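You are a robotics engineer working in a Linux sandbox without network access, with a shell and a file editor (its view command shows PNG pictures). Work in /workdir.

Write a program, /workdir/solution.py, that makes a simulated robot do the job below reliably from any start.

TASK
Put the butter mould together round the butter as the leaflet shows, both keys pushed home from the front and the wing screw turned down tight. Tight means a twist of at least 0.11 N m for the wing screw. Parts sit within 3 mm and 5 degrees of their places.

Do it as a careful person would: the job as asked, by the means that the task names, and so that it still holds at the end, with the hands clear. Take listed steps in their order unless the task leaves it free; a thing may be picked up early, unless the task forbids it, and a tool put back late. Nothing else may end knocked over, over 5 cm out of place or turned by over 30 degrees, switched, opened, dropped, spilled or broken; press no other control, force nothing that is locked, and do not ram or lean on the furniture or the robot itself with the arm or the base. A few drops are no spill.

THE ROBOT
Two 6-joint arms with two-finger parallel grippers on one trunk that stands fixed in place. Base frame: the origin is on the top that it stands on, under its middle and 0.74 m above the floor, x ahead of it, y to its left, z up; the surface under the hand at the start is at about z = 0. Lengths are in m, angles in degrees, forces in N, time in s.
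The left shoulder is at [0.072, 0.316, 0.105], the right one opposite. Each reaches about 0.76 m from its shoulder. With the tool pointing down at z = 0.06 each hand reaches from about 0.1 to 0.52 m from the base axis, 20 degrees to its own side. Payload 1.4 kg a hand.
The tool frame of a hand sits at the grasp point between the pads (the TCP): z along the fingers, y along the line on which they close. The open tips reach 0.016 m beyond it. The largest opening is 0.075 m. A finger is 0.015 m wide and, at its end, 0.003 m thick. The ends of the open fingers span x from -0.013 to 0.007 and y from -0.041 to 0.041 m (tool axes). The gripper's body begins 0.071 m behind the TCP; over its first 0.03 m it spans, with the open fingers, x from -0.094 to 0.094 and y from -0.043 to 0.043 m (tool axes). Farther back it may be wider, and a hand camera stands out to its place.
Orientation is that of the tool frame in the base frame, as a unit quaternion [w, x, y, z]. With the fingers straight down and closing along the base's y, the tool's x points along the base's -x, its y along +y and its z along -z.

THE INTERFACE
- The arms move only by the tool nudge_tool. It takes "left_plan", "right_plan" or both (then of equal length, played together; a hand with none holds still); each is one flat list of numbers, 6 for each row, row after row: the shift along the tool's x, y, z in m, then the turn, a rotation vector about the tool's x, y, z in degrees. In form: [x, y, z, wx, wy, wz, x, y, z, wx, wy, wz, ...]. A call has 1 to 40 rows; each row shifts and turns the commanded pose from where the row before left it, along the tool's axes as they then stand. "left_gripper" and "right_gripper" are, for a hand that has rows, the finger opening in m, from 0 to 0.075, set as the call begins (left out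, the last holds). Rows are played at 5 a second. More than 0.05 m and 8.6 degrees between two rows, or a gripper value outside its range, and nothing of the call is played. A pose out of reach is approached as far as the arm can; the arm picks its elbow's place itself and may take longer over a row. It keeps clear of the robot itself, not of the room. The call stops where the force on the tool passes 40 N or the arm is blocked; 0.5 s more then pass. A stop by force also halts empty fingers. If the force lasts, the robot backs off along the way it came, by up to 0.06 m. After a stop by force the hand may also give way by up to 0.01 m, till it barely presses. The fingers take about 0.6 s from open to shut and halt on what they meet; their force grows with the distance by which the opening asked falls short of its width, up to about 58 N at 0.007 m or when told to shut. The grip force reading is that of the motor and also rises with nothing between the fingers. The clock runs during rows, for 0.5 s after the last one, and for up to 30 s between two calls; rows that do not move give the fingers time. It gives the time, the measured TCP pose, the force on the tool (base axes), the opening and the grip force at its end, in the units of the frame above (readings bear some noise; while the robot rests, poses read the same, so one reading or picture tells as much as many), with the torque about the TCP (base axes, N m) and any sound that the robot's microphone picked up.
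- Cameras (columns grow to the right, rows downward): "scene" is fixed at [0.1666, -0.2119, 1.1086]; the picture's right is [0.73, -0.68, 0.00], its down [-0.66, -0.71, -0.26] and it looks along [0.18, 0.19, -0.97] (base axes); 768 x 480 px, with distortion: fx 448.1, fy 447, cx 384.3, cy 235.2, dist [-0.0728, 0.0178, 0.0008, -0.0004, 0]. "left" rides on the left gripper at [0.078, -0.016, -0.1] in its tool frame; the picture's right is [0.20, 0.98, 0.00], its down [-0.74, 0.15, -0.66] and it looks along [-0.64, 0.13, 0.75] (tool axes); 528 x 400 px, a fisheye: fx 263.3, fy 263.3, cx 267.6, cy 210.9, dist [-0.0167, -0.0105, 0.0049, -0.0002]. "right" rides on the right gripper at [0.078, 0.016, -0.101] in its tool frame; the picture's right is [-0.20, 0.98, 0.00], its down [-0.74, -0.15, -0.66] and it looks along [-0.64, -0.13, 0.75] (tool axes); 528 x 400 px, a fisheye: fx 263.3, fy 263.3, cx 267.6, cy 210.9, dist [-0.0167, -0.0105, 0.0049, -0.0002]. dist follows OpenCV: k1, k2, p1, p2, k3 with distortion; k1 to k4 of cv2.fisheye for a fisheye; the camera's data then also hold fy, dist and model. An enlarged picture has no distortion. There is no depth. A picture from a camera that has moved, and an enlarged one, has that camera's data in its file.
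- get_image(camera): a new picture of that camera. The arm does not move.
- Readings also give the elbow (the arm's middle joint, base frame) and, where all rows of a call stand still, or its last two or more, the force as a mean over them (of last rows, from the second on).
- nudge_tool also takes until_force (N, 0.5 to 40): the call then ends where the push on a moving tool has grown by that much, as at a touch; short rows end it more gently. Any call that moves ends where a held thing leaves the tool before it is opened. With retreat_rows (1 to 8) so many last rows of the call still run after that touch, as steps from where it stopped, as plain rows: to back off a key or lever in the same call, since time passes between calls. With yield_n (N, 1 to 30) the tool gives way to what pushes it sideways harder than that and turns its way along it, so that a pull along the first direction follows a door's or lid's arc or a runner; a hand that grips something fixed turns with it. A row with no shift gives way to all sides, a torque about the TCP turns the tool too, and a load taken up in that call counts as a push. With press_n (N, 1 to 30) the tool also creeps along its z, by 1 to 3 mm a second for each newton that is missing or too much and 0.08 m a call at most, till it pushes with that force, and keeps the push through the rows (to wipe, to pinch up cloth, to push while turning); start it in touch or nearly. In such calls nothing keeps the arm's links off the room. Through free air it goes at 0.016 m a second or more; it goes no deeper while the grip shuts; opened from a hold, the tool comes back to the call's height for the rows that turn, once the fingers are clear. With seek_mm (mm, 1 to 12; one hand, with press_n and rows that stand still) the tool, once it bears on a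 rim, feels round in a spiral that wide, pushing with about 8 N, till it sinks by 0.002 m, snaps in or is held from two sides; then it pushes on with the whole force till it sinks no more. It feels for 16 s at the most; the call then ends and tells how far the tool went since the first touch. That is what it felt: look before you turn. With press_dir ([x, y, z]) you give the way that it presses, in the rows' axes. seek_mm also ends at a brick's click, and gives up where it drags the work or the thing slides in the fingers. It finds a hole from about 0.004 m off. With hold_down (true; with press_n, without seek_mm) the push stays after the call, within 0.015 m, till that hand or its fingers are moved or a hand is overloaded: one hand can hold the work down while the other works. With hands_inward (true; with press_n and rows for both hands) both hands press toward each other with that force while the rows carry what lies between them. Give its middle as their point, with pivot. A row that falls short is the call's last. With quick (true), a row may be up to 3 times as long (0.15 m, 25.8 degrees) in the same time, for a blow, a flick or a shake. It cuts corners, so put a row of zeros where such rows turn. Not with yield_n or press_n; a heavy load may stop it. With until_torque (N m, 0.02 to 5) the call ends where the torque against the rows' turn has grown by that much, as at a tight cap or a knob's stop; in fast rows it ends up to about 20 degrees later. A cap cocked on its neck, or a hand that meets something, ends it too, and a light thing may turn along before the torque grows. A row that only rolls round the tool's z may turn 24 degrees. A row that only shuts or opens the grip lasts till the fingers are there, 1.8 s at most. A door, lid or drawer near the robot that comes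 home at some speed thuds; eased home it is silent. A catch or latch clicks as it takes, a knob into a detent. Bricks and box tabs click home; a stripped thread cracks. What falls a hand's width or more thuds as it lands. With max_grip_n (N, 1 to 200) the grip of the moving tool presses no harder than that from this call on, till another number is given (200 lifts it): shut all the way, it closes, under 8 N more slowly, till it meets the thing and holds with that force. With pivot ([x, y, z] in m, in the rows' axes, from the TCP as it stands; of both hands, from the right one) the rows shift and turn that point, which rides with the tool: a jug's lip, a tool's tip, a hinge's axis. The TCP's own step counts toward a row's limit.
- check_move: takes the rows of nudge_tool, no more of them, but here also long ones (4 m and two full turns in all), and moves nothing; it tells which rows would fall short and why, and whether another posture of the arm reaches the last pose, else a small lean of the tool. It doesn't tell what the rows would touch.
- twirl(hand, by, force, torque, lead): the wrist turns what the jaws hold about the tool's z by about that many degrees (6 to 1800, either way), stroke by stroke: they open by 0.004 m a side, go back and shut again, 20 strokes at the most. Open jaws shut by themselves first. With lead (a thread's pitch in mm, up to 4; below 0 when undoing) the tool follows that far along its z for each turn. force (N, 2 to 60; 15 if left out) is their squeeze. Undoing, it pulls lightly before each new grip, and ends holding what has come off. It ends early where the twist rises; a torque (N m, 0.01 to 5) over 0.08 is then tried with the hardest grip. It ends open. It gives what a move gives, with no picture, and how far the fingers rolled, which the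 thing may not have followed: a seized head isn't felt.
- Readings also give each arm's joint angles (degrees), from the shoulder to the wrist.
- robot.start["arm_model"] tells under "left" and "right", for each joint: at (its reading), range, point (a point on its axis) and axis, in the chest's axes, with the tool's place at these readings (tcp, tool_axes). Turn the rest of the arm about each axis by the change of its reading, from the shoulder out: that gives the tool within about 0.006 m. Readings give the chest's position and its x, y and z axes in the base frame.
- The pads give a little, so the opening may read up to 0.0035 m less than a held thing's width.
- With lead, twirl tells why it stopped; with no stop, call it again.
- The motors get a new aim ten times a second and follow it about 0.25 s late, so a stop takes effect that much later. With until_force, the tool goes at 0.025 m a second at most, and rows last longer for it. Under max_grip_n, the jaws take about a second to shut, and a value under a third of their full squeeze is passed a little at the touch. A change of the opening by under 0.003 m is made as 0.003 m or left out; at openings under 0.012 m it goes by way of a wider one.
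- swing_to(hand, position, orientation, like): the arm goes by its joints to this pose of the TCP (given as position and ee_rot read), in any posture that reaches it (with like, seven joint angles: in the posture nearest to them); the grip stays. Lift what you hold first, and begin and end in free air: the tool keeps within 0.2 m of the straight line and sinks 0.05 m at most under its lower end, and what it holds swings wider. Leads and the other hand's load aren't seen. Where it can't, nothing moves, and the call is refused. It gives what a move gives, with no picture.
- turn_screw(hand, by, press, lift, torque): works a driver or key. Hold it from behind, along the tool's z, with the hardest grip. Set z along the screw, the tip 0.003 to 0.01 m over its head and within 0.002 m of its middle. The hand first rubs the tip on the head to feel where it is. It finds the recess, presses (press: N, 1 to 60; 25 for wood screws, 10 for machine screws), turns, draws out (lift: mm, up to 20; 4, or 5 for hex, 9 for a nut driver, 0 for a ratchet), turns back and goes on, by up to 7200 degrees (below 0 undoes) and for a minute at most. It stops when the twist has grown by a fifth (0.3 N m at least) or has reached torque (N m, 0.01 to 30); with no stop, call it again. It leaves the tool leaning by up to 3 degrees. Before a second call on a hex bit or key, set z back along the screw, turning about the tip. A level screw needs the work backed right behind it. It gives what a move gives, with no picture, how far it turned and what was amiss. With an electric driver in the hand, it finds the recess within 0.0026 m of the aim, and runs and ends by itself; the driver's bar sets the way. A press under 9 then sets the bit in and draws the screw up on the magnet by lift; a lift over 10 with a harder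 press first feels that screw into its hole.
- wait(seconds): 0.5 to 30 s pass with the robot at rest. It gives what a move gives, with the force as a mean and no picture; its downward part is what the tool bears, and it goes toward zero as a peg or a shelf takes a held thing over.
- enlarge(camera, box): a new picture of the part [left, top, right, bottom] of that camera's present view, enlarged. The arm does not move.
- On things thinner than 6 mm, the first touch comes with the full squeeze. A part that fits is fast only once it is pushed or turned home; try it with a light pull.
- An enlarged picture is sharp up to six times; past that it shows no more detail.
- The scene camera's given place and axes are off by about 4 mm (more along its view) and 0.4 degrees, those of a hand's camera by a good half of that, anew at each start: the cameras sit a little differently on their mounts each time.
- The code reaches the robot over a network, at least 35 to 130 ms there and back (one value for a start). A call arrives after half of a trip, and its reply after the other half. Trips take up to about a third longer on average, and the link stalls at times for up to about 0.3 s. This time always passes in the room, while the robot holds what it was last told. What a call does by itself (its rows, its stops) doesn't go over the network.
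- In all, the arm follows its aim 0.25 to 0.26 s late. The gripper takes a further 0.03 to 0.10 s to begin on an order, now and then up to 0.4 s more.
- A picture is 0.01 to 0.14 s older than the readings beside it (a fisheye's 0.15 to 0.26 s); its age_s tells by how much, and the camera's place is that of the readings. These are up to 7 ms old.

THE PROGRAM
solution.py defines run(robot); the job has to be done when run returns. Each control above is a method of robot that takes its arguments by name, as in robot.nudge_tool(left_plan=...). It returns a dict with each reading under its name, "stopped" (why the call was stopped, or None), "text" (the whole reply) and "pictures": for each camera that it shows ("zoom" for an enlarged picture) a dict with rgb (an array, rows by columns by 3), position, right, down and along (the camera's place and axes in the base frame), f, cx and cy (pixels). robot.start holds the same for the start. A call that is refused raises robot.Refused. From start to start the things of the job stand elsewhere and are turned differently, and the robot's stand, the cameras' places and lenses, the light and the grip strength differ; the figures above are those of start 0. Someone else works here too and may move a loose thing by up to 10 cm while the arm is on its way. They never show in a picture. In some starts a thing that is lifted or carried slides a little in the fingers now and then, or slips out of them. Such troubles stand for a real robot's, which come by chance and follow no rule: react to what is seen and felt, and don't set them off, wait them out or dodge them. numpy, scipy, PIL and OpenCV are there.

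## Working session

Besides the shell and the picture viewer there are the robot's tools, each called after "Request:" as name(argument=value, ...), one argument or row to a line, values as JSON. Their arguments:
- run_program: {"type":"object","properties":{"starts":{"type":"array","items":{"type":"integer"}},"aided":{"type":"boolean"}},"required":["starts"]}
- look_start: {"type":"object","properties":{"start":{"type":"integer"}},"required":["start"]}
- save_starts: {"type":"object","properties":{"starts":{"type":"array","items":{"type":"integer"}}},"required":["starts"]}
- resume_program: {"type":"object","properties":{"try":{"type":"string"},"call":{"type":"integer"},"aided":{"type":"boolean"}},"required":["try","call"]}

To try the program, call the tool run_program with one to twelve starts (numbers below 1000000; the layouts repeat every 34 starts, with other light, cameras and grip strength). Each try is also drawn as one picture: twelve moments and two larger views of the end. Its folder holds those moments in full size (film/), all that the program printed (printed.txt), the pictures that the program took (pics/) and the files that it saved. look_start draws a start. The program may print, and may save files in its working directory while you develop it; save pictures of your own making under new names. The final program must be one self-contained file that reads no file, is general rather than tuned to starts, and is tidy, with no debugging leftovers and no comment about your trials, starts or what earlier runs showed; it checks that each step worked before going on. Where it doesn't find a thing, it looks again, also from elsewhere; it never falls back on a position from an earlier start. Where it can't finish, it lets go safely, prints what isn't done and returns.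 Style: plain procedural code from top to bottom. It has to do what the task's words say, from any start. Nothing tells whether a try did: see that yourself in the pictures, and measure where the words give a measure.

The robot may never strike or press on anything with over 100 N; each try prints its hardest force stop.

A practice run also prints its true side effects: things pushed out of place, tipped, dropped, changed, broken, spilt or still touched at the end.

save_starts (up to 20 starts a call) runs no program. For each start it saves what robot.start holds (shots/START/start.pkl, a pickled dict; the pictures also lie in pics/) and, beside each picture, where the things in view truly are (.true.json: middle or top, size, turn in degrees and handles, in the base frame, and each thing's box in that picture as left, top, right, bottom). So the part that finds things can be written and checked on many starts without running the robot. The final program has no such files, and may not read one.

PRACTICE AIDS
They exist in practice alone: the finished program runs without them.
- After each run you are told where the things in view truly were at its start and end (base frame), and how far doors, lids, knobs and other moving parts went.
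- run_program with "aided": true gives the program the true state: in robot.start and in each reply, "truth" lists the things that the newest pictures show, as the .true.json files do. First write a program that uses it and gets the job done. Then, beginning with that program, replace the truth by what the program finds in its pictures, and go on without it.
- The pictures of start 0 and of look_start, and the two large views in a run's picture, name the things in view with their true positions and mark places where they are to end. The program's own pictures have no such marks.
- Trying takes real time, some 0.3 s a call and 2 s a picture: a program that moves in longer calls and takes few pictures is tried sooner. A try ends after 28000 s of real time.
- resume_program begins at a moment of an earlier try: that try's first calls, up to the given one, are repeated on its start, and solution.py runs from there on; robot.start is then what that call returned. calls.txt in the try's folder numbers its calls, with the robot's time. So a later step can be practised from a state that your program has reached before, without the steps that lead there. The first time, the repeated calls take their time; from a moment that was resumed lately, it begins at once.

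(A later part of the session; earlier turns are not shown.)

```bash
cd /workdir && cat s/f_arm.py s/g_survey.py
```

```text
# ---------------------------------------------------------------- moving an arm

ROBOT = {}
ARMS = {hand: dict(offset=np.zeros(6), usual=np.zeros(6), sag=np.zeros(6), pull=np.zeros(6), load=None, barred=[]) for hand in SIDE}
THINGS = []
FRICTION = np.array([0.25, 0.7, 0.6, 0.6, 0.45, 0.45]) * DEG
PARKED = np.array([25, -30, 10, 80, 0, 0]) * DEG
UP = np.array([0, 0, 1.0])


class Trouble(Exception):
    """A step did not go as meant; the caller looks again and tries anew."""


def own_side(hand, q):
    return q * (SIDE[hand], 1, 1, 1, SIDE[hand], SIDE[hand])


def tool_as_read(reply, hand):
    w, x, y, z = reply[hand + '_ee_rot']
    T = shift(*reply[hand + '_position'])
    T[:3, :3] = Rotation.from_quat([x, y, z, w]).as_matrix()
    return T


def camera_as_read(picture):
    T = shift(*picture['position'])
    T[:3, :3] = Rotation.from_matrix(np.c_[picture['right'], picture['down'], picture['along']]).as_matrix()
    return T


def take_readings(reply):
    for hand, arm in ARMS.items():
        arm.update(q=joints_for(hand, tool_as_read(reply, hand)) + arm['offset'], gap=reply[hand + '_finger_gap'])
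    return reply


def begin(robot):
    ROBOT['robot'] = robot
    take_readings(robot.start)
    for hand, arm in ARMS.items():
        T = tool_as_read(robot.start, hand)
        mount = inv(T) @ camera_as_read(robot.start['pictures'][hand])
        arm.update(command=T, aim=arm['q'], given_mount=mount, mount=mount)


def tool(hand):
    return forward(hand, ARMS[hand]['q'])


def room(hand, q):
    """How far a posture is from a stretched arm, from postures that the robot refused, and from the ends of the joints' ranges as read."""
    spare = np.fmin(leeway(q - ARMS[hand]['offset']), (q[..., 2] + 60 * DEG) / 3)
    for barred in ARMS[hand]['barred']:
        spare = np.fmin(spare, np.abs(q - barred).max(-1) - 8 * DEG)
    return spare


def set_offset(hand, offset):
    """Sets by how much the joints truly differ from their readings."""
    arm = ARMS[hand]
    arm.update(q=arm['q'] + offset - arm['offset'], aim=arm['aim'] + offset - arm['offset'], offset=offset)


def command(hand, T):
    """Sets the commanded pose outright, since rows only change it and no reading tells it."""
    x, y, z, w = Rotation.from_matrix(T[:3, :3]).as_quat()
    try:
        take_readings(ROBOT['robot'].swing_to(hand=hand, position=T[:3, 3].tolist(), orientation=[float(w), float(x), float(y), float(z)]))
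    except ROBOT['robot'].Refused:
        pass
    ARMS[hand]['command'] = T


def regain(hand):
    """After a stop, aims the arm at where it is."""
    arm = ARMS[hand]
    read = np.clip(arm['q'] - arm['offset'], LOW + 0.3 * DEG, HIGH - 0.3 * DEG)
    command(hand, forward(hand, read))
    arm.update(aim=read + arm['offset'], sag=np.zeros(6), pull=np.zeros(6))


def play(hand, path, opening=None, **options):
    """Sends the arm through these postures, a row each, leading every joint by its friction."""
    arm, rows = ARMS[hand], []
    for q in path:
        arm['pull'] = np.clip(arm['pull'] + (q - arm['aim']) / (0.1 * DEG), -1, 1)
        T = forward(hand, np.clip(q - arm['offset'] + arm['sag'] + arm['pull'] * FRICTION, LOW + 0.3 * DEG, HIGH - 0.3 * DEG))
        step = step_of(inv(arm['command']) @ T)
        for left in range(int(max(norm(step[:3]) / 0.049, norm(step[3:]) / (8.5 * DEG))) + 1, 0, -1):
            step = step_of(inv(arm['command']) @ T) / left
            arm['command'] = arm['command'] @ shift(*step[:3]) @ screw_motion(np.r_[0, 0, 0, step[3:]])
            rows.append(np.r_[step[:3], step[3:] / DEG])
        arm['aim'] = q
    if opening is not None:
        options[hand + '_gripper'] = float(opening)
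    for first in range(0, len(rows), 40):
        reply = take_readings(ROBOT['robot'].nudge_tool(**{hand + '_plan': np.ravel(rows[first:first + 40]).tolist()}, **options))
        fault = reply['stopped'] or next((key for key in reply if 'out of reach' in key), None)
        if fault:
            arm['barred'] += [] if reply['stopped'] else [arm['q']]
            regain(hand)
            raise Trouble(f'the {hand} arm stopped: {fault}')
    return reply


def paced(hand, postures, speed=0.2):
    """Rows along the joint path through these postures, at about this speed of the tool (m/s)."""
    dense = np.vstack([np.linspace(a, b, 20, endpoint=False) for a, b in zip(postures, postures[1:])] + [postures[-1]])
    T = forward(hand, dense)
    steps = inv(T[:-1]) @ T[1:]
    length = np.r_[0, np.cumsum(np.maximum(norm(steps[:, :3, 3]), 0.33 * Rotation.from_matrix(steps[:, :3, :3]).magnitude()) + 1e-9)]
    at = np.linspace(0, length[-1], int(length[-1] / (0.2 * speed)) + 2)[1:]
    return list(np.array([np.interp(at, length, joint) for joint in dense.T]).T)


def leaning(hand, T, angles):
    """Each pose, with the tool's tip leaning away from the shoulder by each of these angles."""
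    at = T[..., None, :3, 3]
    about = shift(*np.moveaxis(at, -1, 0)) @ turn('z', np.arctan2(at[..., 1] - ROOT[hand][1], at[..., 0] - ROOT[hand][0]))
    return about @ turn('y', -angles) @ inv(about) @ T[..., None, :, :]


def upright_enough(hand, T):
    """The postures for these poses, with the tool leaning outward where the wrist cannot bend or the arm cannot reach far enough."""
    q = joints_for(hand, leaning(hand, T, np.arange(0, 50, 0.5) * DEG))
    fine = (q[..., 3] - ARMS[hand]['offset'][3] < HIGH[3] - 1.2 * DEG) & (q[..., 2] > -62 * DEG)
    if not fine.any(-1).all():
        raise Trouble(f'a pose is beyond the {hand} arm')
    return np.take_along_axis(q, fine.argmax(-1)[..., None, None], -2)[..., 0, :]


def slide(hand, goal, speed=0.04):
    """Takes the tool to a pose on the straight way."""
    T = forward(hand, ARMS[hand]['aim'])
    way = step_of(inv(T) @ goal)
    poses = np.array([T @ shift(*way[:3] * share) @ screw_motion(np.r_[0, 0, 0, way[3:] * share]) for share in np.linspace(0, 1, 7)])
    play(hand, paced(hand, upright_enough(hand, poses), speed))


def move_by(hand, shifts, speed=0.06):
    slide(hand, shift(*shifts) @ forward(hand, ARMS[hand]['aim']), speed)


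def easing(hand, q, away):
    """The last rows into a posture: every joint comes the same way each time, so it stops alike each time."""
    T = forward(hand, q)
    twists = joint_twists(hand, q)
    sideways = np.sign((twists[:3] - skew(T[:3, 3]) @ twists[3:]).T @ away + 1e-3)
    rates = np.nan_to_num(joints_for(hand, shift(*unit(away) * 0.004) @ T) - q) / DEG
    back = np.where(np.abs(rates) > 0.15, np.sign(rates), sideways) * (0.6, 1, 1, 1, 0.7, 0.7)
    return [q + back * share * DEG for share in (1, 1, 0.65, 0.35, 0.15, 0.05, 0)]


def arrive(hand, q, away, way=(), opening=None):
    """Goes along the way and eases into the posture."""
    last = easing(hand, q, np.array(away, float))
    play(hand, paced(hand, [ARMS[hand]['aim'], *way, last[0]]) + last[1:], opening)


def trim(hand, most=2 * DEG):
    """What the joints now fall short of their aim is made up from the next move on."""
    arm = ARMS[hand]
    arm['sag'] = np.clip(arm['sag'] + 0.6 * (arm['aim'] - arm['q']), -most, most)


def set_fingers(hand, opening, force=200):
    play(hand, [ARMS[hand]['aim']], opening, max_grip_n=force)


def balls_of(hand, gap=None):
    arm = ARMS[hand]
    balls = gripper_balls(hand, arm['gap'] if gap is None else gap)
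    return np.vstack([balls, load_balls(arm['load']['kind'], arm['held'])]) if arm['load'] else balls


def standing(*but):
    """The things that are in no hand, without these."""
    skipped = [id(thing) for thing in but] + [id(arm['load']) for arm in ARMS.values()]
    return [thing for thing in THINGS if id(thing) not in skipped]


def route(hand, goal, gap=None):
    """Postures between the present one and the goal that keep the arm and its load clear."""
    start, balls, rng = ARMS[hand]['aim'], balls_of(hand, gap), np.random.default_rng(1)
    walls = np.concatenate([obstacles(standing()), arm_walls(OTHER[hand], ARMS[OTHER[hand]]['q'])])
    ends = np.array([start, goal])
    at_ends, places = clearance(hand, ends, balls, walls), forward(hand, ends)[:, :3, 3]
    lifts = np.array([0, -0.6, -1, 0.3, 0, 0]) * rng.uniform(0, 40 * DEG, (240, 2, 1))
    scatter = rng.normal(size=(240, 2, 6)) * np.linspace(0, 25 * DEG, 240)[:, None, None] * (0.6, 0.8, 0.8, 1, 1, 1)
    vias = np.clip(ends + lifts + scatter, LOW + 6 * DEG, HIGH - 4 * DEG)
    ways = [ends] + sorted((np.vstack([start, via, goal]) for via in vias), key=lambda way: np.abs(np.diff(way, axis=0)).max(1).sum())
    for margin in (0.03, 0.012):
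        for way in ways:
            q = np.array(paced(hand, way, 0.07))
            frames = links(hand, q)
            need = np.minimum(margin, (at_ends - 2 * MM + 6 * margin * norm(frames[6][:, None, :3, 3] - places)).min(1))
            if norm(frames[4][:, :2, 3] - ROOT[hand][:2]).min() > 0.07 and all(np.all(clearance(hand, q[k::3], balls, walls) > need[k::3]) for k in range(min(3, len(q)))):
                return list(way[1:-1])
    raise Trouble(f'no clear way for the {hand} arm')


def travel(hand, q, away=None, opening=None):
    """Takes the arm to a posture by a clear way; with away, it eases in from that side."""
    set_offset(hand, ARMS[hand]['usual'])
    command(hand, ARMS[hand]['command'])
    way = route(hand, q, None if opening is None else max(opening, ARMS[hand]['gap']))
    ARMS[hand]['sag'] = np.zeros(6)
    if away is None:
        play(hand, paced(hand, [ARMS[hand]['aim'], *way, q]), opening)
    else:
        arrive(hand, q, away, way, opening)


def park(hand):
    if np.abs(ARMS[hand]['aim'] - own_side(hand, PARKED)).max() > 10 * DEG:
        travel(hand, own_side(hand, PARKED))


# ---------------------------------------------------------------- surveying the table, and learning how far the readings are off

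SURVEY = np.array([(20, -20, 5, 80, -20, 95), (-25, -20, -5, 84, 0, 0), (-5, 5, -10, 75, 30, -90), (20, -10, -5, 82, 5, -105)]) * DEG
OFFSET_SPREAD = np.array([2, 1, 1, 1.5, 3.5, 3.5]) * DEG
LYING_SCREW = turn('x', 105 * DEG)
ATTITUDES = {'screw': (UPRIGHT, LYING_SCREW)}


def picture(hand):
    arm = ARMS[hand]
    view = dict(ROBOT['robot'].get_image(camera=hand)['pictures'][hand])
    arm['q'] = joints_for(hand, camera_as_read(view) @ inv(arm['given_mount'])) + arm['offset']
    if arm['load']:
        arm['load'].update(pose=tool(hand) @ arm['held'], squeezed=min(1, arm['gap'] / 0.05) if arm['load']['kind'] == 'butter' else 1)
    return dict(view, hand=hand, read=arm['q'] - arm['offset'], mount=arm['mount'], pose=tool(hand) @ arm['mount'], gripper=gripper_prisms(arm['gap']))


def enlarged(view, points):
    """A sharper picture of the part of this one that holds these points."""
    uv = np.clip(pixels(view, points), 30, np.array(view['rgb'].shape[1::-1]) - 30)
    box = np.r_[uv.min(0) - 25, uv.max(0) + 25].astype(int).tolist()
    zoom = ROBOT['robot'].enlarge(camera=view['hand'], box=box)['pictures']['zoom']
    return dict(zoom, whole=view, **{key: view[key] for key in ('hand', 'read', 'mount', 'pose', 'gripper')})


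def measure_mount(hand):
    """Finds from the open fingers, seen against the table, how the camera sits on the hand."""
    arm, view = ARMS[hand], picture(hand)
    fingers = [dict(kind='finger', pose=tool(hand) @ np.diag((1, side, 1, 1)) @ shift(y=arm['gap'] / 2)) for side in (-1, 1)]
    views = [view] + [enlarged(view, apply(finger['pose'], FINGER['points'])) for finger in fingers]
    for each in views:
        del each['gripper']
    fit(views[:1], fingers, [], [together(views, freedom(tool(hand), (3, 3, 3), (0, 0, 0)))], (9, 5, 3), (2, 1))
    fit(views, fingers, [], [together(views, freedom(tool(hand), (2, 2, 2), (0.2, 0.2, 0.2)))], tolerances=(2, 1, 0.6))
    if min(finger['match'] for finger in fingers) > 0.6:
        arm['mount'] = inv(tool(hand)) @ view['pose']


def wobble(view, size=1.0):
    """How far a hand's camera may be from where the corrected readings put it."""
    return freedom(view['pose'] @ shift(z=-0.05), [1.5 * size] * 3, [0.5 * size] * 3)


def survey_pictures():
    views = []
    for hand in SIDE:
        park(OTHER[hand])
        for q in own_side(hand, SURVEY):
            travel(hand, q, opening=0.075)
            views.append(picture(hand))
    return views


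def set_offsets(views, offsets):
    for hand, arm in ARMS.items():
        arm['usual'] = offsets[hand]
        set_offset(hand, offsets[hand])
    for view in views:
        view.update(mount=ARMS[view['hand']]['mount'], pose=forward(view['hand'], view['read'] + offsets[view['hand']]) @ ARMS[view['hand']]['mount'])


def rough_offsets(views):
    """The joints' offsets that make the sightings of the larger things agree from picture to picture."""
    kinds, sightings = ('base', 'full rack', 'bar', 'butter', 'pattern', 'press'), []
    for view in views:
        scene = []
        for k, kind in enumerate(kinds):
            thing = find(kind, [view], scene, count=3, lean=3.0)
            if thing and thing['match'] > 0.72 and thing['colour'] > 0.45:
                scene.append(thing)
                sightings.append((view, k, apply(inv(view['pose']), middle_of(thing)), middle_of(thing)))
    heights = [SHAPES[kind]['high'][2] / 2 for kind in kinds]
    places = [np.median([at[:2] for _, j, _, at in sightings if j == k] or [(0.3, 0)], 0) for k in range(len(kinds))]

    def misses(x):
        offsets, out = dict(zip(SIDE, x[:12].reshape(2, 6) * OFFSET_SPREAD)), [0.7 * x[:12], 0.1 * x[12:]]
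        for view, k, seen, _ in sightings:
            eye = forward(view['hand'], view['read'] + offsets[view['hand']]) @ view['mount']
            expected = apply(inv(eye), np.r_[places[k] + 0.01 * x[12 + 2 * k:14 + 2 * k], heights[k]])
            out += [(unit(expected) - unit(seen)) / (0.8 * DEG), [np.log(norm(expected) / norm(seen)) / 0.04]]
        return np.concatenate(out)

    x = least_squares(misses, np.zeros(12 + 2 * len(kinds)), loss='soft_l1', max_nfev=25).x
    return dict(zip(SIDE, x[:12].reshape(2, 6) * OFFSET_SPREAD))


def adjust(views, scene):
    """Fits the joints' offsets and the things' places to all the pictures at once."""
    joints = [[(view, joint_twists(hand, view['read'] + ARMS[hand]['offset']) * OFFSET_SPREAD / 2.5) for view in views if view['hand'] == hand] for hand in SIDE]
    doubts = joints + [[(view, wobble(view))] for view in views] + [[(thing, sliding(thing, 10, 4))] for thing in scene]
    x = fit(views, [thing for thing in scene if thing['kind'] != 'leaflet'], scene, doubts, tolerances=(5, 3, 1.5, 0.8))
    fitted = [view['pose'] for view in views]
    set_offsets(views, {hand: ARMS[hand]['offset'] + change * OFFSET_SPREAD / 2.5 for hand, change in zip(SIDE, x)})
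    for view, pose in zip(views, fitted):
        view['pose'] = pose


def lettering(views, base):
    """How much darker the base's top is where FRONT should stand than at the opposite edge."""
    x, y = grid(np.linspace(-44, 44, 45), np.linspace(-65, -57, 5))
    points, middle, contrast = np.c_[x, y, np.full(len(x), 31.9)] * MM, np.abs(x) < 21, []
    for side in (1, -1):
        at = apply(base['pose'], points * (side, side, 1))
        seen = [lookup(tone(view)[..., 1], pixels(view, at)) for view in views if in_sight(view, at + (0, 0, MM), standing()).mean() > 0.95]
        contrast.append(np.mean([light[~middle].mean() - light[middle].mean() for light in seen]) if seen else 0.04)
    return contrast[0] - contrast[1]


def of_kind(kind):
    return [thing for thing in THINGS if thing['kind'] == kind]


def take_in(thing, views):
    """Notes a thing that the pictures show, and what goes with it."""
    if not any(other is thing for other in THINGS):
        THINGS.append(thing)
    if thing['kind'] == 'base' and lettering(views, thing) < 0:
        thing['pose'] = thing['pose'] @ turn('z', np.pi)
    if thing['kind'] == 'butter':
        THINGS.append(spot('slab', views, THINGS, near=np.r_[thing['pose'][:2, 3], 0.08]) or dict(kind='slab', pose=level(thing['pose'])))
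    if thing['kind'] == 'full rack':
        thing['kind'] = 'rack'
        THINGS.extend(dict(kind=kind, pose=thing['pose'] @ shift(0, y * MM, 5 * MM), on=thing) for kind, y, _ in RACK_SLOTS)
        screw = dict(kind='screw', pose=thing['pose'] @ shift(0, 0.0807, 0.005), on=thing)
        fit(clearest(views, screw, THINGS, 3), [screw], THINGS + [screw], [[(screw, sliding(screw, 1.5, 4))]], (5, 3), (2, 1.2))
        if screw['match'] > 0.55:
            THINGS.append(screw)


def survey():
    """Looks over the table with both hands and notes the things on it."""
    THINGS.clear()
    for hand in SIDE:
        move_by(hand, max(0.01, 0.23 - tool(hand)[2, 3]) * UP, 0.15)
    for hand in SIDE:
        park(hand)
        measure_mount(hand)
    views = survey_pictures()
    set_offsets(views, rough_offsets(views))
    THINGS.append(chart_table(views))
    for kind in ('base', 'full rack', 'bar', 'butter', 'pattern', 'press'):
        THINGS.extend(filter(None, [spot(kind, views, THINGS)]))
    adjust(views, THINGS)
    THINGS[0] = chart_table(views)
    for thing in THINGS[1:]:
        take_in(thing, views)
    for kind in ('key', 'key') if of_kind('screw') else ('screw', 'key', 'key'):
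        THINGS.extend(filter(None, [spot(kind, views, THINGS, ATTITUDES.get(kind, (UPRIGHT,)))]))
```

```bash
cd /workdir && cat s/h_look.py s/i_plan.py
```

```text
# ---------------------------------------------------------------- looking from close by

JOINT_PLAY = np.array([0.7, 0.6, 0.6, 0.7, 1.0, 1.0]) * DEG


def group_of(thing):
    """The carrier that a thing stands on, or the thing itself, and all that stands on it."""
    root = thing.get('on', thing)
    return [root] + [other for other in THINGS if other.get('on') is root]


def own_freedom(thing, shifts, turns):
    return [(thing, freedom(thing['pose'] @ shift(*SHAPES[thing['kind']]['body'].mean(0)), shifts, turns))]


def in_fingers(hand, size):
    """The ways in which the load can slide and swivel between the pads; a round boss can also spin."""
    load = ARMS[hand]['load']
    spin = freedom(load['pose'], (0, 0, 0), (0, 0, 3 * size * (load['kind'] == 'press')))
    return [(load, np.c_[freedom(tool(hand), (3 * size, 0, 3 * size), (0, 3 * size, 0)), spin])]


def find_load(hand, view):
    """Follows the load in the fingers, and searches for it if it has slid."""
    load = ARMS[hand]['load']
    load['pose'], usual = tool(hand) @ ARMS[hand]['seat'], load['match']
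    start, found = load['pose'], []
    for size, drop in ((0.5, 0), (1.5, 0), (1.5, 0.008), (1.5, 0.016)):
        load['pose'] = shift(z=-drop) @ start
        fit([view], [load], THINGS, [in_fingers(hand, size)], (9, 5, 3) if size > 1 else (), (2, 1.2, 0.8))
        found.append((load['match'] + 0.04 * (size < 1) - 2 * drop, load['pose']))
        if size < 1 and load['match'] > usual - 0.04:
            break
    load['pose'] = max(found, key=lambda pair: pair[0])[1]


def look(hand, subject=None, rough=False, loose=0.0):
    """Fits a picture: the arm's true posture, where the subject stands, and how the load sits in the fingers.

    With rough, the subject may be a good way off; loose tells how far it may be from its place on its carrier."""
    arm, views = ARMS[hand], [picture(hand)]
    load = [arm['load']] if arm['load'] else []
    group = group_of(subject) if subject else []
    others = [(member, inv(group[0]['pose']) @ member['pose']) for member in group[1:] if member is not subject]
    offset, lift = arm['offset'], 0.1 if subject and subject['kind'] == 'butter' else 1

    def doubts(size):
        joints = together(views + load, joint_twists(hand, arm['q']) * JOINT_PLAY)
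        own = [own_freedom(subject, loose * np.array((1, 1, 0.6 * lift)), loose * np.array((0.8 * lift, 0.8 * lift, 0.8)))] if loose and size == 1 else []
        return [joints] + ([together(group, sliding(group[0], 3 * size, 1.5 * size))] if group else []) + own

    close_up = (load or [subject])[0]
    if rough and group and not load:
        offset = offset + JOINT_PLAY * fit(views, group, THINGS, doubts(2.5), (13, 9, 5, 3), (2.5, 1.5))[0]
    corners = apply(close_up['pose'], SHAPES[close_up['kind']]['corners'])
    views.append(enlarged(views[0], np.vstack([corners, corners - 0.012 * UP])))
    in_hand, askew = [], freedom(tool(hand), (0, 0.3, 0), (0.3, 0, 0.3))
    if load:
        find_load(hand, views[1])
        if rough and group:
            offset = offset + JOINT_PLAY * fit(views[:1], group, THINGS, doubts(2.5), (13, 9, 5, 3), (2.5, 1.5))[0]
        load[0]['leash'], in_hand = 1.0, [in_fingers(hand, 0.2), [(load[0], askew)]]
    rattle = [own_freedom(member, (0.5, 0.5, 0), (0.3, 0, 0.3)) for member, _ in others]
    x = fit(views, group + load, THINGS, doubts(1) + rattle + in_hand, tolerances=(4, 2, 1, 0.6))
    set_offset(hand, offset + JOINT_PLAY * x[0])
    for member, place in others:
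        member['pose'] = group[0]['pose'] @ place
    if load:
        del load[0]['leash']
        from_tool = views[0]['mount'] @ inv(views[0]['pose'])
        arm.update(held=from_tool @ load[0]['pose'], seat=from_tool @ screw_motion(-askew @ x[-1]) @ load[0]['pose'])
        load[0]['pose'] = tool(hand) @ arm['held']
    return views


def misplacement(kind, pose, goal):
    """How far each corner of a thing is from where it should be, in the goal's axes."""
    low, high = SHAPES[kind]['low'], SHAPES[kind]['high']
    corners = np.transpose(grid(*zip(low, high)))
    return apply(inv(goal) @ pose, corners) - corners


# ---------------------------------------------------------------- choosing hands, grips and spots on the table

def joint_room(hand, stations):
    """The least room that the joints have at the stations (first axis) of each way of the tool."""
    return room(hand, joints_for(hand, np.array(stations))).min(0)


def merits(hand, stations, balls, walls, least=2.5 * DEG):
    """How good each way of the tool is at its stations; below zero where it cannot be used."""
    spare = joint_room(hand, stations)
    merit, usable = np.full(spare.shape, -1.0), spare > least
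    if usable.any():
        clear = clearance(hand, joints_for(hand, np.array(stations)[:, usable]), balls, walls).min(0)
        merit[usable] = np.where(clear > 2.5 * MM, 1 + np.minimum(clear / (8 * MM), 1) + np.minimum(spare[usable] / (8 * DEG), 1), -1)
    return merit


def taking_stations(T):
    return [T, shift(z=0.02) @ T]


def placing_stations(mould, task, grips):
    return [mould @ (shift(*way) @ task['places'][:, None] @ grips) for way in (max(task['let_go'][1], 0) * UP, task['near'])]


def releasing_balls(hand, kind):
    return np.vstack([gripper_balls(hand, PARTS[kind]['width'] + extra) for extra in (0, 0.007)])


def taking_merits(hand, part, pose, scene=None):
    kind = part['kind']
    walls = obstacles((scene or standing(part)) + [dict(kind=kind, pose=pose)])
    return merits(hand, taking_stations(pose @ PARTS[kind]['grips']), gripper_balls(hand, PARTS[kind]['opening']), walls)


def takeable(part, pose, scene=None):
    """The merit of the best grip on the part at this pose; below zero where no hand can take it."""
    return max(taking_merits(hand, part, pose, scene).max() for hand in SIDE)


def placing_merits(hand, part, base, task, grips):
    """For each way round that the part may lie in its place, and each grip, how well the hand can put it there."""
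    return merits(hand, placing_stations(base['pose'], task, grips), releasing_balls(hand, part['kind']), obstacles(standing(part)), 1.5 * DEG)


def onward_merits(part, base, task):
    """For each hand and grip, how well it can put the part in its place."""
    kind = PARTS[part['kind']]
    return np.where(kind['square'], [placing_merits(hand, part, base, task, kind['grips']).max(0) for hand in SIDE], -1)


def chart_of(things):
    return distance(obstacles(things)[len(FIXTURES):], CELLS + 3 * MM * UP)


def free_chart(things):
    """How far each spot of the table is from these things, the robot and the table's edge."""
    return np.minimum(distance(obstacles(things), CELLS + 3 * MM * UP), TABLE['inland'] - 0.02)


def free_spots(part, keep_out):
    """Poses where the part can be set down for a while, and how welcome each is; butter stays on its slab or the pattern block if it can."""
    x, y, yaw = grid(np.arange(0.16, 0.55, 0.025), np.arange(-0.45, 0.5, 0.025), np.arange(0, 360, 30) * DEG)
    half = (SHAPES[part['kind']]['high'] - SHAPES[part['kind']]['low'])[:2] / 2
    points = apply(flat(x, y, yaw), np.c_[np.transpose(grid(np.linspace(-1, 1, 7), (-1, 0, 1))) * half, np.zeros(21)])
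    free = on_map(free_chart(standing(part) + keep_out), points).min(1)
    poses, welcome = (flat(x, y, yaw) @ resting(part['kind'], LYING_SCREW if part['kind'] == 'screw' else UPRIGHT))[free > 0.03], 6 * free[free > 0.03]
    if part['kind'] == 'butter':
        along, yaw = grid((-0.03, 0, 0.03), np.arange(0, 180, 15) * DEG)
        clean = [slab['pose'] @ flat(along, 0, yaw) @ shift(z=0.005) for slab in of_kind('slab')]
        clean += [block['pose'] @ flat(0, 0, yaw[:12]) @ shift(z=0.012) for block in of_kind('pattern') if 'on' in block]
        poses = np.concatenate([shift(z=-0.005) @ poses] + clean)
        welcome = np.r_[welcome - 5, np.zeros(len(poses) - len(welcome))]
    return poses, welcome


def choose_grip(part, onward):
    """The hand and the grip with which the part can go straight to its place, or None."""
    kind = PARTS[part['kind']]
    take = np.array([taking_merits(hand, part, part['pose']) for hand in SIDE])
    worth = np.where(np.minimum(take, onward) > 0, take / 2 + onward - kind['awkward'], -9)
    hand, grip = np.unravel_index(worth.argmax(), worth.shape)
    return (list(SIDE)[hand], kind['grips'][grip]) if worth.max() > -9 else None


def spot_for_load(hand):
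    """A free spot where the hand can set its load down with the grip it has."""
    part = ARMS[hand]['load']
    poses, welcome = free_spots(part, [])
    merit = merits(hand, taking_stations(poses @ inv(ARMS[hand]['held'])), releasing_balls(hand, part['kind']), obstacles(standing()))
    if merit.max(initial=-1) < 0:
        raise Trouble(f"there is no free spot for the {part['kind']}")
    return poses[np.where(merit > 0, merit + welcome - norm(poses[:, :2, 3] - tool(hand)[:2, 3]), -99).argmax()]


def choose_relay(part, onward, keep_out=()):
    """A hand, a grip and a free spot from which the part gets to its place in one more move, else in two."""
    kind = PARTS[part['kind']]
    poses, welcome = free_spots(part, list(keep_out))
    take = np.array([taking_merits(hand, part, part['pose']) for hand in SIDE])
    spare = np.minimum(np.stack([joint_room(hand, taking_stations(poses[:, None] @ kind['grips'])) for hand in SIDE], 1) / (8 * DEG), 1.3)
    first, last = np.where(take > 0, spare, -1).max((1, 2)), np.where(onward > 0, spare, -1).max((1, 2))
    between = np.minimum(spare, np.minimum(spare, (last + np.minimum(welcome, 0))[:, None, None]).max(0, initial=-1)).max((1, 2))
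    worth = np.minimum(first, np.maximum(last, 0.2 * between)) + welcome - 0.5 * norm(poses[:, :2, 3] - part['pose'][:2, 3])
    moved = np.abs(poses - part['pose']).max((1, 2)) > 0.02
    options = []
    for k in [k for k in np.argsort(-worth) if first[k] > 0.4 and moved[k] and max(last[k], between[k]) > 0.4][:30]:
        there = np.array([taking_merits(hand, part, poses[k]) for hand in SIDE])
        both = np.where(np.minimum(take, there) > 0, np.minimum(take, there) - kind['awkward'], -9)
        hand, grip = np.unravel_index(both.argmax(), both.shape)
        if both.max() > -9:
            options.append((worth[k] + both.max() + 2 * np.where(onward > 0, there, 0).max(), list(SIDE)[hand], kind['grips'][grip], poses[k]))
    if not options:
        raise Trouble(f"no hand can take the {part['kind']} to a free spot")
    return max(options, key=lambda option: option[0])[1:]


def choose_push(part):
    """For a part that no hand can take: a hand, the pose of its shut fingers behind the part, and the shift that frees it."""
    own, free, options = WALLS[part['kind']] @ inv(part['pose']), free_chart(standing(part)), []
    points = apply(part['pose'], SHAPES[part['kind']]['points'][::7])
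    for heading in np.arange(0, 360, 30) * DEG:
        way = turn('z', yaw_of(part['pose']) + heading)[:3, 0]
        line = middle_of(part) * (1, 1, 0) + 0.005 * UP - np.arange(0, 0.2, 0.002)[:, None] * way
        behind = line[np.argmax(distance(own, line) > 0.017)]
        for length in (0.03, 0.06, 0.1, 0.15):
            if on_map(free, points + np.linspace(0.02, length, 6)[:, None, None] * way).min() < min(0.01, on_map(free, points).min()):
                break
            after = min(takeable(part, shift(*share * length * way) @ part['pose']) for share in (0.7, 1))
            for hand in SIDE if after > 0 else ():
                tips = shift(*behind) @ turn('z', yaw_of(part['pose']) + heading + np.arange(4) * np.pi / 2) @ turn('x', np.pi)
                T, balls = (leaning(hand, tips, np.arange(0, 45, 8) * DEG) @ shift(z=-0.016)).reshape(-1, 4, 4), gripper_balls(hand, 0)
                merit = np.minimum(merits(hand, taking_stations(T), balls, obstacles(standing())),
                                   merits(hand, [shift(*share * (length + 0.012) * way) @ T for share in (0.5, 1)], balls, obstacles(standing(part))))
                worth = merit + after + T[:, 2, 2] * -3 + np.cos(4 * heading) - 8 * length
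                options += [(worth[k], hand, T[k], (length + 0.012) * way) for k in np.flatnonzero(merit > 0)]
    if not options:
        raise Trouble(f"no hand can reach the {part['kind']}")
    return max(options, key=lambda option: option[0])[1:]


# ---------------------------------------------------------------- choosing where the base stands, and its way there

POST_GRIPS = np.array([flat(x, 0, quarter * np.pi / 2) @ shift(z=0.098) @ turn('x', np.pi) for x in (-0.1, 0.1) for quarter in range(4)])
FOOTPRINT = np.transpose(grid(np.linspace(-0.123, 0.123, 11), np.linspace(-0.069, 0.069, 7), [0.0]))


def done(task):
    return any(thing.get('task') == task['name'] for thing in THINGS)


def unplaced(kind):
    return [part for part in of_kind(kind) if 'task' not in part]


def mould_at(pose, task):
    """The mould as it stands when this step begins."""
    earlier = STEPS[:[other is task for other in STEPS].index(True)]
    return [dict(kind='base', pose=pose)] + [dict(kind=other['kind'], pose=pose @ other['places'][0]) for other in earlier]


def fitting_grips(hand, task):
    """Which grips keep the gripper clear of the mould at this step."""
    walls = obstacles(mould_at(UPRIGHT, task))[len(FIXTURES):]
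    balls, T = releasing_balls(hand, task['kind']), np.array(placing_stations(UPRIGHT, task, PARTS[task['kind']]['grips']))[:, 0]
    return PARTS[task['kind']]['square'] & ((distance(walls, apply(T, balls[:, :3])) - balls[:, 3]).min((0, 2)) > 3 * MM)


def turning_poses(hand, mould, angles):
    """Poses of the upright tool over the screw, turned by these angles from the middle of the wrist's range."""
    x, y = mould[..., 0, 3], mould[..., 1, 3]
    return flat(x, y, np.arctan2(ROOT[hand][1] - y, ROOT[hand][0] - x) + angles) @ shift(z=0.154) @ turn('x', np.pi)


def turning_room(hand, mould):
    return joint_room(hand, [turning_poses(hand, mould, angle * DEG) for angle in range(-90, 91, 45)])


def tightness(spare):
    return np.where(spare > 2.8 * DEG, (np.maximum(8 - spare / DEG, 0) / 4)**2, np.inf)


def site_costs(poses):
    """How awkward the work would be with the base at each of these poses; infinite where a step could not be done."""
    cost = tightness(np.maximum(*(turning_room(hand, poses) for hand in SIDE)))
    for task in [task for task in STEPS[-2::-1] + STEPS[-1:] if not done(task)]:
        kind, alive = task['kind'], np.flatnonzero(cost < 30)
        best = np.full(len(poses), np.inf)
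        for hand in SIDE:
            fitting = fitting_grips(hand, task)
            direct = np.mean([taking_merits(hand, part, part['pose'])[fitting] > 0 for part in unplaced(kind)] or [fitting[fitting]], 0)
            for chunk in np.array_split(alive, len(alive) // 300 + 1):
                q = joints_for(hand, np.array(placing_stations(poses[chunk, None, None], task, PARTS[kind]['grips'][fitting])))
                spare = room(hand, q).min(0)
                if kind in ('pattern', 'butter'):
                    wrist = apply(inv(poses[chunk, None, None]) @ links(hand, np.nan_to_num(q[0]))[3], ARM_BALLS[3][:, :3])
                    spare[(distance(WALLS['base'], wrist) - ARM_BALLS[3][:, 3]).min(-1) < 5 * MM] = -1
                each = tightness(spare).min(1) + PARTS[kind]['awkward'][fitting] + 0.6 * (1 - direct)
                best[chunk] = np.minimum(best[chunk], each.min(1, initial=np.inf))
        cost += best
    return cost


def workable(pose, task):
    """Whether a whole arm keeps clear at this step, with the base at this pose."""
    stations = placing_stations(pose, task, PARTS[task['kind']]['grips'][PARTS[task['kind']]['square']])
    return any(merits(hand, stations, releasing_balls(hand, task['kind']), obstacles(mould_at(pose, task)), 2.8 * DEG).max() > 0 for hand in SIDE)


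def loose_parts():
    return [thing for thing in standing() if thing['kind'] in PARTS and thing['kind'] != 'butter' and 'on' not in thing]


def plan_base(base):
    """The way of the base to a good site, as a list of (pose, number of the hand and grip that moves it there)."""
    at = base['pose'][:2, 3]
    steps = [np.arange(np.ceil((low - v) / 0.02), (high - v) / 0.02) for v, low, high in zip(at, (0.17, -0.36), (0.58, 0.44))] + [np.arange(36)]
    i, j, k = grid(*steps)
    poses = flat(at[0] + 0.02 * i, at[1] + 0.02 * j, yaw_of(base['pose']) + 10 * DEG * k)
    start, loose = np.argmin(np.abs(i) + np.abs(j) + k), loose_parts()
    covered = apply(poses, FOOTPRINT)
    fixed = on_map(free_chart(standing(*group_of(base), *loose)), covered).min(1)
    free = np.array([on_map(chart_of([part]), covered).min(1) for part in loose]).reshape(-1, len(poses))
    open_poses = np.flatnonzero(fixed >= min(0.012, fixed[start]))
    usable = np.zeros((16, len(poses)), bool)
    usable[:, open_poses] = np.concatenate([joint_room(hand, [poses[open_poses] @ POST_GRIPS[:, None]]) > 5 * DEG for hand in SIDE])
    toll = 0.05 + 0.4 * np.clip(1 - fixed / 0.03, 0, 1) + 0.4 * np.clip(1 - free / 0.025, 0, 1).sum(0)
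    number = np.arange(len(poses)).reshape([len(axis) for axis in steps])
    edges = []
    for move in np.transpose(grid(*[(-1, 0, 1)] * 3)):
        to = np.roll(number, -move, (0, 1, 2)).ravel()
        grip, pose = np.nonzero(usable & usable[:, to] & (np.abs(i[to] - i) + np.abs(j[to] - j) < 3))
        edges.append((grip * len(poses) + pose, grip * len(poses) + to[pose], toll[to[pose]] * norm(move)))
    grip, pose = np.nonzero(usable)
    for ends in ((grip * len(poses) + pose, 16 * len(poses) + pose), (16 * len(poses) + pose, grip * len(poses) + pose)):
        edges.append(ends + (np.full(len(pose), 0.5),))
    a, b, weight = np.concatenate(edges, 1)
    graph = coo_matrix((weight, (a.astype(int), b.astype(int))), (17 * len(poses),) * 2).tocsr()
    far, before = dijkstra(graph, indices=16 * len(poses) + start, return_predecessors=True)
    total = far[-len(poses):] + 3 * np.clip(1 - fixed / 0.05, 0, 1) + 2 * np.clip(1 - free / 0.06, 0, 1).sum(0)
    total[np.isfinite(total)] += site_costs(poses[np.isfinite(total)])
    sites = (k for k in np.argsort(total)[:200] if np.isfinite(total[k]) and all(done(task) or workable(poses[k], task) for task in STEPS))
    site = next(sites, None)
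    if site is None:
        raise Trouble('there is no site where the base can be worked on')
    node, way = 16 * len(poses) + site, []
    while before[node] >= 0:
        if node < 16 * len(poses):
            way.insert(0, (poses[node % len(poses)], node // len(poses)))
        node = before[node]
    return way


def in_the_way(base, way):
    """A loose part that the base would touch on this way, or put out of the hands' reach."""
    poses = np.array([pose for pose, _ in way])
    for part in loose_parts():
        task = next(task for task in STEPS[::-1] if task['kind'] == part['kind'])
        moulds = [thing for x, y in disc(0.012, corners=4) for thing in mould_at(shift(x, y) @ poses[-1], task)]
        shut_in = takeable(part, part['pose'], standing(part, *group_of(base)) + moulds) < 0
        if (shut_in or on_map(chart_of([part]), apply(poses, FOOTPRINT)).min() < 0.012) and takeable(part, part['pose']) > 0:
            return part
```

```bash
cd /workdir && cat s/j_moves.py
```

```text
# ---------------------------------------------------------------- picking up and putting down

def check_sight(thing, least=0.55):
    if thing['match'] < least or thing['edges'] < 12:
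        (thing['on'] if 'on' in thing and thing['on']['match'] < 0.5 else thing)['lost'] = True
        raise Trouble(f"the {thing['kind']} is not where it was")


def shut(hand, width, force):
    """Shuts the fingers on something this wide; a gentle grip closes only a little beyond the touch."""
    for _ in range(4):
        before = ARMS[hand]['gap']
        set_fingers(hand, width - 0.003 if force < 10 else 0, force)
        if ARMS[hand]['gap'] < width + 0.001 or before - ARMS[hand]['gap'] < 0.0005:
            break
    if not width - 0.005 < ARMS[hand]['gap'] < width + 0.005:
        raise Trouble(f"the {hand} fingers shut to {ARMS[hand]['gap'] / MM:.0f} mm on a thing of {width / MM:.0f} mm")


def approach(hand, thing, grip, opening, above, loose=0.0):
    """Brings the open fingers round a thing, looking at it on the way down."""
    park(OTHER[hand])
    travel(hand, upright_enough(hand, shift(z=above + 0.05) @ thing['pose'] @ grip), UP, opening)
    look(hand, thing, True, loose)
    check_sight(thing)
    trim(hand)
    for _ in range(4):
        q = upright_enough(hand, shift(z=above) @ thing['pose'] @ grip)
        arrive(hand, q, UP)
        look(hand, thing, False, loose / 3)
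        check_sight(thing)
        trim(hand)
        if norm((tool(hand) - thing['pose'] @ grip)[:3, 3] - above * UP) < 1.3 * MM:
            break
    slide(hand, thing['pose'] @ grip, 0.03)


def draw_back(hand):
    """Draws a held key out of its tenon, if it is in one."""
    key = ARMS[hand]['load']
    if key and key['kind'] == 'key' and 0.125 < key['pose'][2, 3] < 0.14:
        move_by(hand, -0.045 * key['pose'][:3, 1], 0.02)


def pick(hand, part, grip):
    arm, kind = ARMS[hand], PARTS[part['kind']]
    top = apply(part['pose'], SHAPES[part['kind']]['corners'])[:, 2].max()
    approach(hand, part, grip, kind['opening'], top - (part['pose'] @ grip)[2, 3] + 0.023, 1.5 * ('on' in part or part['kind'] == 'butter'))
    shut(hand, kind['width'], kind['force'])
    carrier = part.pop('on', None)
    part.update(match=1.0, home=carrier and (carrier, inv(carrier['pose']) @ part['pose']))
    arm['load'] = part
    arm['held'] = arm['seat'] = turn('x', np.arcsin(grip[2, 1])) @ inv(grip)
    draw_back(hand)
    move_by(hand, 0.02 * UP, 0.03)
    move_by(hand, (0.075 if carrier else 0.04) * UP, 0.08)
    look(hand)
    check_sight(part, 0.45)


def load_to(hand, pose):
    """The pose of the tool that puts its load at this pose."""
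    return pose @ inv(ARMS[hand]['held'])


def let_go(hand, rise=0.06):
    arm = ARMS[hand]
    part = arm['load']
    part.update(pose=tool(hand) @ arm['held'], squeezed=1, home=None)
    arm['load'] = None
    set_fingers(hand, PARTS[part['kind']]['width'] + 0.008)
    move_by(hand, 0.02 * UP, 0.03)
    move_by(hand, (rise - 0.02) * UP, 0.08)


def set_down(hand, pose):
    """Sets the load down at a free spot."""
    part = ARMS[hand]['load']
    under = [thing for thing in standing() if distance(WALLS[thing['kind']] @ inv(thing['pose']), pose[:3, 3] - 2 * MM * UP) < 0]
    park(OTHER[hand])
    travel(hand, upright_enough(hand, load_to(hand, shift(z=0.035) @ pose)), UP)
    if under:
        root = group_of(under[0])[0]
        relative = inv(root['pose']) @ pose
        look(hand, root, True)
        pose = root['pose'] @ relative
    else:
        look(hand)
    trim(hand)
    arrive(hand, upright_enough(hand, load_to(hand, shift(z=0.012) @ pose)), UP)
    slide(hand, load_to(hand, shift(z=-0.002 if under else -0.004) @ pose), 0.015)
    let_go(hand)
    part['pose'] = pose


def empty_hands():
    """Sets down whatever a hand holds."""
    for hand, arm in ARMS.items():
        if arm['load']:
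            set_down(hand, spot_for_load(hand))


def relay(part, onward, keep_out=()):
    hand, grip, pose = choose_relay(part, onward, keep_out)
    pick(hand, part, grip)
    set_down(hand, pose)


def push(part):
    """Slides a part that no hand can take to where one can."""
    hand, T, way = choose_push(part)
    approach(hand, part, inv(part['pose']) @ T, 0, 0.045)
    move_by(hand, way, 0.03)
    move_by(hand, 0.06 * UP - 0.01 * unit(way))
    part['pose'] = shift(*way - 0.012 * unit(way)) @ part['pose']
    refind(part)


# ---------------------------------------------------------------- putting a part in its place

def align(hand, guide, place, away, tolerance, looking=True):
    """Moves the load till the pictures, else the readings, show it at this place, given in the guide's frame; the way in counts less."""
    part = ARMS[hand]['load']
    for _ in range(6):
        arrive(hand, upright_enough(hand, load_to(hand, guide['pose'] @ place)), guide['pose'][:3, :3] @ away)
        if looking:
            look(hand, guide)
            check_sight(guide, 0.45)
            check_sight(part, 0.4)
        trim(hand)
        if norm(load_miss(hand, guide, place) * (1 - 0.8 * np.abs(away))).max() < tolerance:
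            return


def load_miss(hand, guide, place):
    """How far each corner of the load is from this place, in the guide's axes."""
    return misplacement(ARMS[hand]['load']['kind'], tool(hand) @ ARMS[hand]['held'], guide['pose'] @ place) @ place[:3, :3].T


def feed(hand, guide, place, start, end, bear):
    """Slides the load from one shift off its place to the other, a little at a time, till it is held up."""
    way, length = guide['pose'][:3, :3] @ unit(end - start), norm(end - start)
    for share in np.linspace(0, 1, int(length / 0.009) + 2)[1:]:
        offset = start + share * (end - start) - np.interp(share, (0.45, 0.75), (bear, 0)) * UP
        slide(hand, load_to(hand, guide['pose'] @ shift(*offset) @ place), 0.012)
        if (forward(hand, ARMS[hand]['aim']) - tool(hand))[:3, 3] @ way > 0.004 + 2 * bear:
            return


def let_go_height(hand, pose, task):
    """How far above this pose the load has to be let go for the fingers to keep clear."""
    heights = np.linspace(*task['let_go'], 14)
    balls = releasing_balls(hand, task['kind'])
    spare = distance(obstacles(standing()), apply(load_to(hand, shift(z=heights) @ pose), balls[:, :3])) - balls[:, 3]
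    return heights[np.argmax(np.r_[spare.min(1)[:-1] > 2.5 * MM, True])]


def insert(hand, guide, place, task):
    """Puts the load in its place, given in the guide's frame; where it catches, draws back and aims anew."""
    rng = np.random.default_rng(0)
    hover, near, away = task['hover'], task['near'], unit(np.sign(task['hover']))
    way_out = np.eye(3)[np.abs(near).argmax()] * np.sign(near)
    beside = task['beside'] * SIDE[hand] * (place @ inv(ARMS[hand]['held']))[:3, 1]
    park(OTHER[hand])
    over = guide['pose'] @ shift(*hover + beside) @ place
    for rise in (0.17 - over[2, 3], 0) if over[2, 3] < 0.13 else (0,):
        travel(hand, upright_enough(hand, load_to(hand, shift(z=rise) @ guide['pose'] @ shift(*hover + beside) @ place)), UP)
        look(hand, guide, True)
        check_sight(guide, 0.45)
    trim(hand)
    align(hand, guide, shift(*hover + beside) @ place, UP, 3 * MM)
    slide(hand, load_to(hand, guide['pose'] @ shift(*near + beside + (hover - near) * (0.4, 0.4, 0.15)) @ place))
    for attempt in range(6):
        aside = np.cross(way_out, rng.normal(size=3)) * 0.3 * MM * attempt
        if task['beside']:
            align(hand, guide, shift(*near + beside) @ place, away, 1.2 * MM)
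        align(hand, guide, shift(*near + aside) @ place, away, 0.6 * MM, not task['beside'])
        height = let_go_height(hand, guide['pose'] @ place, task)
        feed(hand, guide, place, way_out * (near @ way_out) + aside, way_out * height + aside, task['bear'])
        if (load_miss(hand, guide, place) @ way_out).max() < height + 0.012:
            look(hand, guide)
            if (load_miss(hand, guide, place) @ way_out).mean() < np.interp(height, task['let_go'], task['within']):
                return
        slide(hand, load_to(hand, guide['pose'] @ shift(*near) @ place), 0.03)
    raise Trouble(f"the {task['name']} does not go in")


def seated(hand, part, base, task):
    """Whether a picture shows the part in its place."""
    look(hand, part, True, 2.0)
    check_sight(part, 0.45)
    miss = min((misplacement(part['kind'], part['pose'], base['pose'] @ place) for place in task['places']), key=lambda miss: norm(miss).max())
    return norm(miss).max() < 0.005 and (part['kind'] != 'key' or abs(miss[:, 1].mean()) < 0.002)


def fetch(part, base, task):
    """Gets the part into a hand that can put it in its place, by way of free spots if need be."""
    for hand, arm in ARMS.items():
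        if arm['load'] is part and placing_merits(hand, part, base, task, inv(arm['held'])[None]).max() > 0:
            return hand
    empty_hands()
    for _ in range(6):
        onward = onward_merits(part, base, task)
        if onward.max() < 0:
            base['sited'] = False
            break
        choice = choose_grip(part, onward)
        if choice:
            pick(choice[0], part, choice[1])
            return choice[0]
        if takeable(part, part['pose']) < 0 and part['kind'] != 'butter' and 'on' not in part:
            push(part)
        else:
            relay(part, onward)
    raise Trouble(f"no grip takes the {task['name']} to its place")


def next_part(base, task):
    """Of two like parts the one in hand comes first, then one that is already on the base, then the one that is easier to get."""
    parts = unplaced(task['kind'])
    return max(parts, key=lambda part: (any(arm['load'] is part for arm in ARMS.values()), part.get('on') is base,
                                        choose_grip(part, onward_merits(part, base, task)) is not None, takeable(part, part['pose']) > 0))


def fit_part(base, task):
    part = next_part(base, task)
    hand = fetch(part, base, task)
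    merit = placing_merits(hand, part, base, task, inv(ARMS[hand]['held'])[None])[:, 0]
    if part['kind'] == 'screw':
        start_screw(hand, base, task, merit > min(0, merit.max() - 1e-6))
    else:
        place = task['places'][merit.argmax()]
        insert(hand, base, place, task)
        let_go(hand)
        part.update(on=base, pose=base['pose'] @ place)
        if not seated(hand, part, base, task):
            raise Trouble(f"the {task['name']} does not sit in its place")
        part['pose'] = base['pose'] @ place
    part['task'] = task['name']


# ---------------------------------------------------------------- the wing screw

PITCH = 0.002
TWISTS = dict(free=[0.09], stiff=0)  # the torque readings of the free-running screw, and the degrees turned against a firm twist


def helix(hand, bar, T, angles):
    """The postures that turn the tool from this pose clockwise about the bar's hole, as far as the joints allow."""
    q = joints_for(hand, bar['pose'] @ shift(z=-PITCH * angles / (2 * np.pi)) @ turn('z', -angles) @ inv(bar['pose']) @ T)
    return q[np.cumprod(room(hand, q) > 1.2 * DEG) > 0]


def start_screw(hand, base, task, usable):
    """Sets the screw into the bar's hole, turned so that the same grip can give it its first part of a turn."""
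    arm, bar, places = ARMS[hand], of_kind('bar')[0], base['pose'] @ task['places'][usable]
    screw, angles = arm['load'], np.arange(0, 100, 5) * DEG

    def first_turn(T):
        q = helix(hand, bar, T, angles)
        return q[np.cumprod(clearance(hand, q, balls_of(hand)[:len(gripper_balls(hand, 0))], obstacles(standing())) > 3 * MM) > 0]

    place = max(places, key=lambda place: len(first_turn(load_to(hand, place))) + joint_room(hand, [load_to(hand, shift(*task['near']) @ place)]) / (2 * DEG))
    insert(hand, bar, inv(bar['pose']) @ place, task)
    play(hand, [arm['aim'], *first_turn(forward(hand, arm['aim']))])
    let_go(hand)
    screw['on'] = base
    look(hand, screw, False, 2.0)
    check_sight(screw, 0.45)
    if screw_height(screw, bar) > 0.014 or (screw['pose'][:3, 2] @ UP) < np.cos(8 * DEG):
        raise Trouble('the wing screw has not taken')


def screw_height(screw, bar):
    """How high the screw's tip is over the bar's underside."""
    return (inv(bar['pose']) @ screw['pose'])[2, 3]


def stroke(hand, bar, sweep):
    """Turns the gripped screw by this angle, in small strides once the twist rises; True when it stands against its stop."""
    q = helix(hand, bar, forward(hand, ARMS[hand]['aim']), np.arange(0, sweep, DEG))
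    k, stride = 0, 10
    while k < len(q) - 1:
        k = min(k + stride, len(q) - 1)
        reading = play(hand, [q[k]])[hand + '_wrist_torque'][2]
        twist = reading - np.median(TWISTS['free'])
        TWISTS['free'] += [reading] * (stride == 10)
        TWISTS['stiff'] += stride * (twist > 0.2)
        if twist > 0.42 or TWISTS['stiff'] > 120:
            return True
        stride = 10 if twist < 0.07 else 2 if twist < 0.25 else 1
    return False


def tighten(base):
    """Turns the screw down by half turns, taking the wing anew for each, till it is tight."""
    screw, bar = of_kind('screw')[0], of_kind('bar')[0]
    hand = max(SIDE, key=lambda hand: turning_room(hand, bar['pose']))
    arm, at = ARMS[hand], None
    for _ in range(20):
        middle = turning_poses(hand, bar['pose'], 0.0)
        start = wrap(2 * (yaw_of(screw['pose']) + np.pi / 2 - yaw_of(middle) - 15 * DEG)) / 2 + 15 * DEG
        screw['pose'] = bar['pose'] @ shift(z=screw_height(screw, bar)) @ turn('z', yaw_of(screw['pose']) - yaw_of(bar['pose']))
        if at is None:
            approach(hand, screw, inv(screw['pose']) @ turning_poses(hand, bar['pose'], start), 0.072, 0.045, 1.0)
        else:
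            back = upright_enough(hand, turning_poses(hand, bar['pose'], np.linspace(at, start, 24)))
            play(hand, [*back, back[-1]])
            look(hand, screw, True, 1.0)
            check_sight(screw, 0.45)
            slide(hand, turning_poses(hand, bar['pose'], start))
        shut(hand, PARTS['screw']['width'], 200)
        held = inv(tool(hand)) @ screw['pose']
        tight = stroke(hand, bar, start + 91 * DEG)
        screw['pose'], at = tool(hand) @ held, wrap(yaw_of(tool(hand)) - yaw_of(middle))
        set_fingers(hand, 0.072)
        if tight:
            move_by(hand, 0.05 * UP)
            look(hand, screw, True, 1.0)
            check_sight(screw, 0.45)
            if screw_height(screw, bar) > 0.0015:
                raise Trouble('the wing screw binds before it is down')
            return
    raise Trouble('the wing screw does not get tight')


# ---------------------------------------------------------------- sliding the base to where the hands can work on it

def drag(hand, base, grip, way):
    """Takes the base by a post and slides it through these poses."""
    arm = ARMS[hand]
    approach(hand, base, grip, 0.075, 0.085)
    shut(hand, 0.0317 if abs(grip[1, 1]) > 0.5 else 0.0239, 200)
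    held = inv(tool(hand)) @ base['pose']
    q = upright_enough(hand, shift(z=0.001) @ np.array(way) @ grip)
    q[1:-1] = (q[:-2] + 2 * q[1:-1] + q[2:]) / 4
    play(hand, paced(hand, [arm['aim'], *q[1:]], 0.06))
    for _ in range(2):
        trim(hand, 8 * DEG)
        play(hand, [arm['aim']] * 2)
    arm.update(sag=np.zeros(6), pull=np.zeros(6))
    play(hand, [arm['q']] * 2)
    base['pose'] = level(tool(hand) @ held)
    set_fingers(hand, 0.075)
    move_by(hand, 0.1 * UP, 0.08)
    look(hand, base, True)
    check_sight(base)


def arrange_base(base):
    for _ in range(10):
        way = plan_base(base)
        if not way:
            return
        empty_hands()
        part = in_the_way(base, way)
        if part:
            relay(part, np.ones((2, len(PARTS[part['kind']]['grips']))), [dict(kind='base', pose=pose) for pose, _ in way])
        else:
            first = way[0][1]
            count = next((k for k, (_, grip) in enumerate(way) if grip != first), len(way))
            drag(list(SIDE)[first // 8], base, POST_GRIPS[first % 8], [pose for pose, _ in way[:count]])
```

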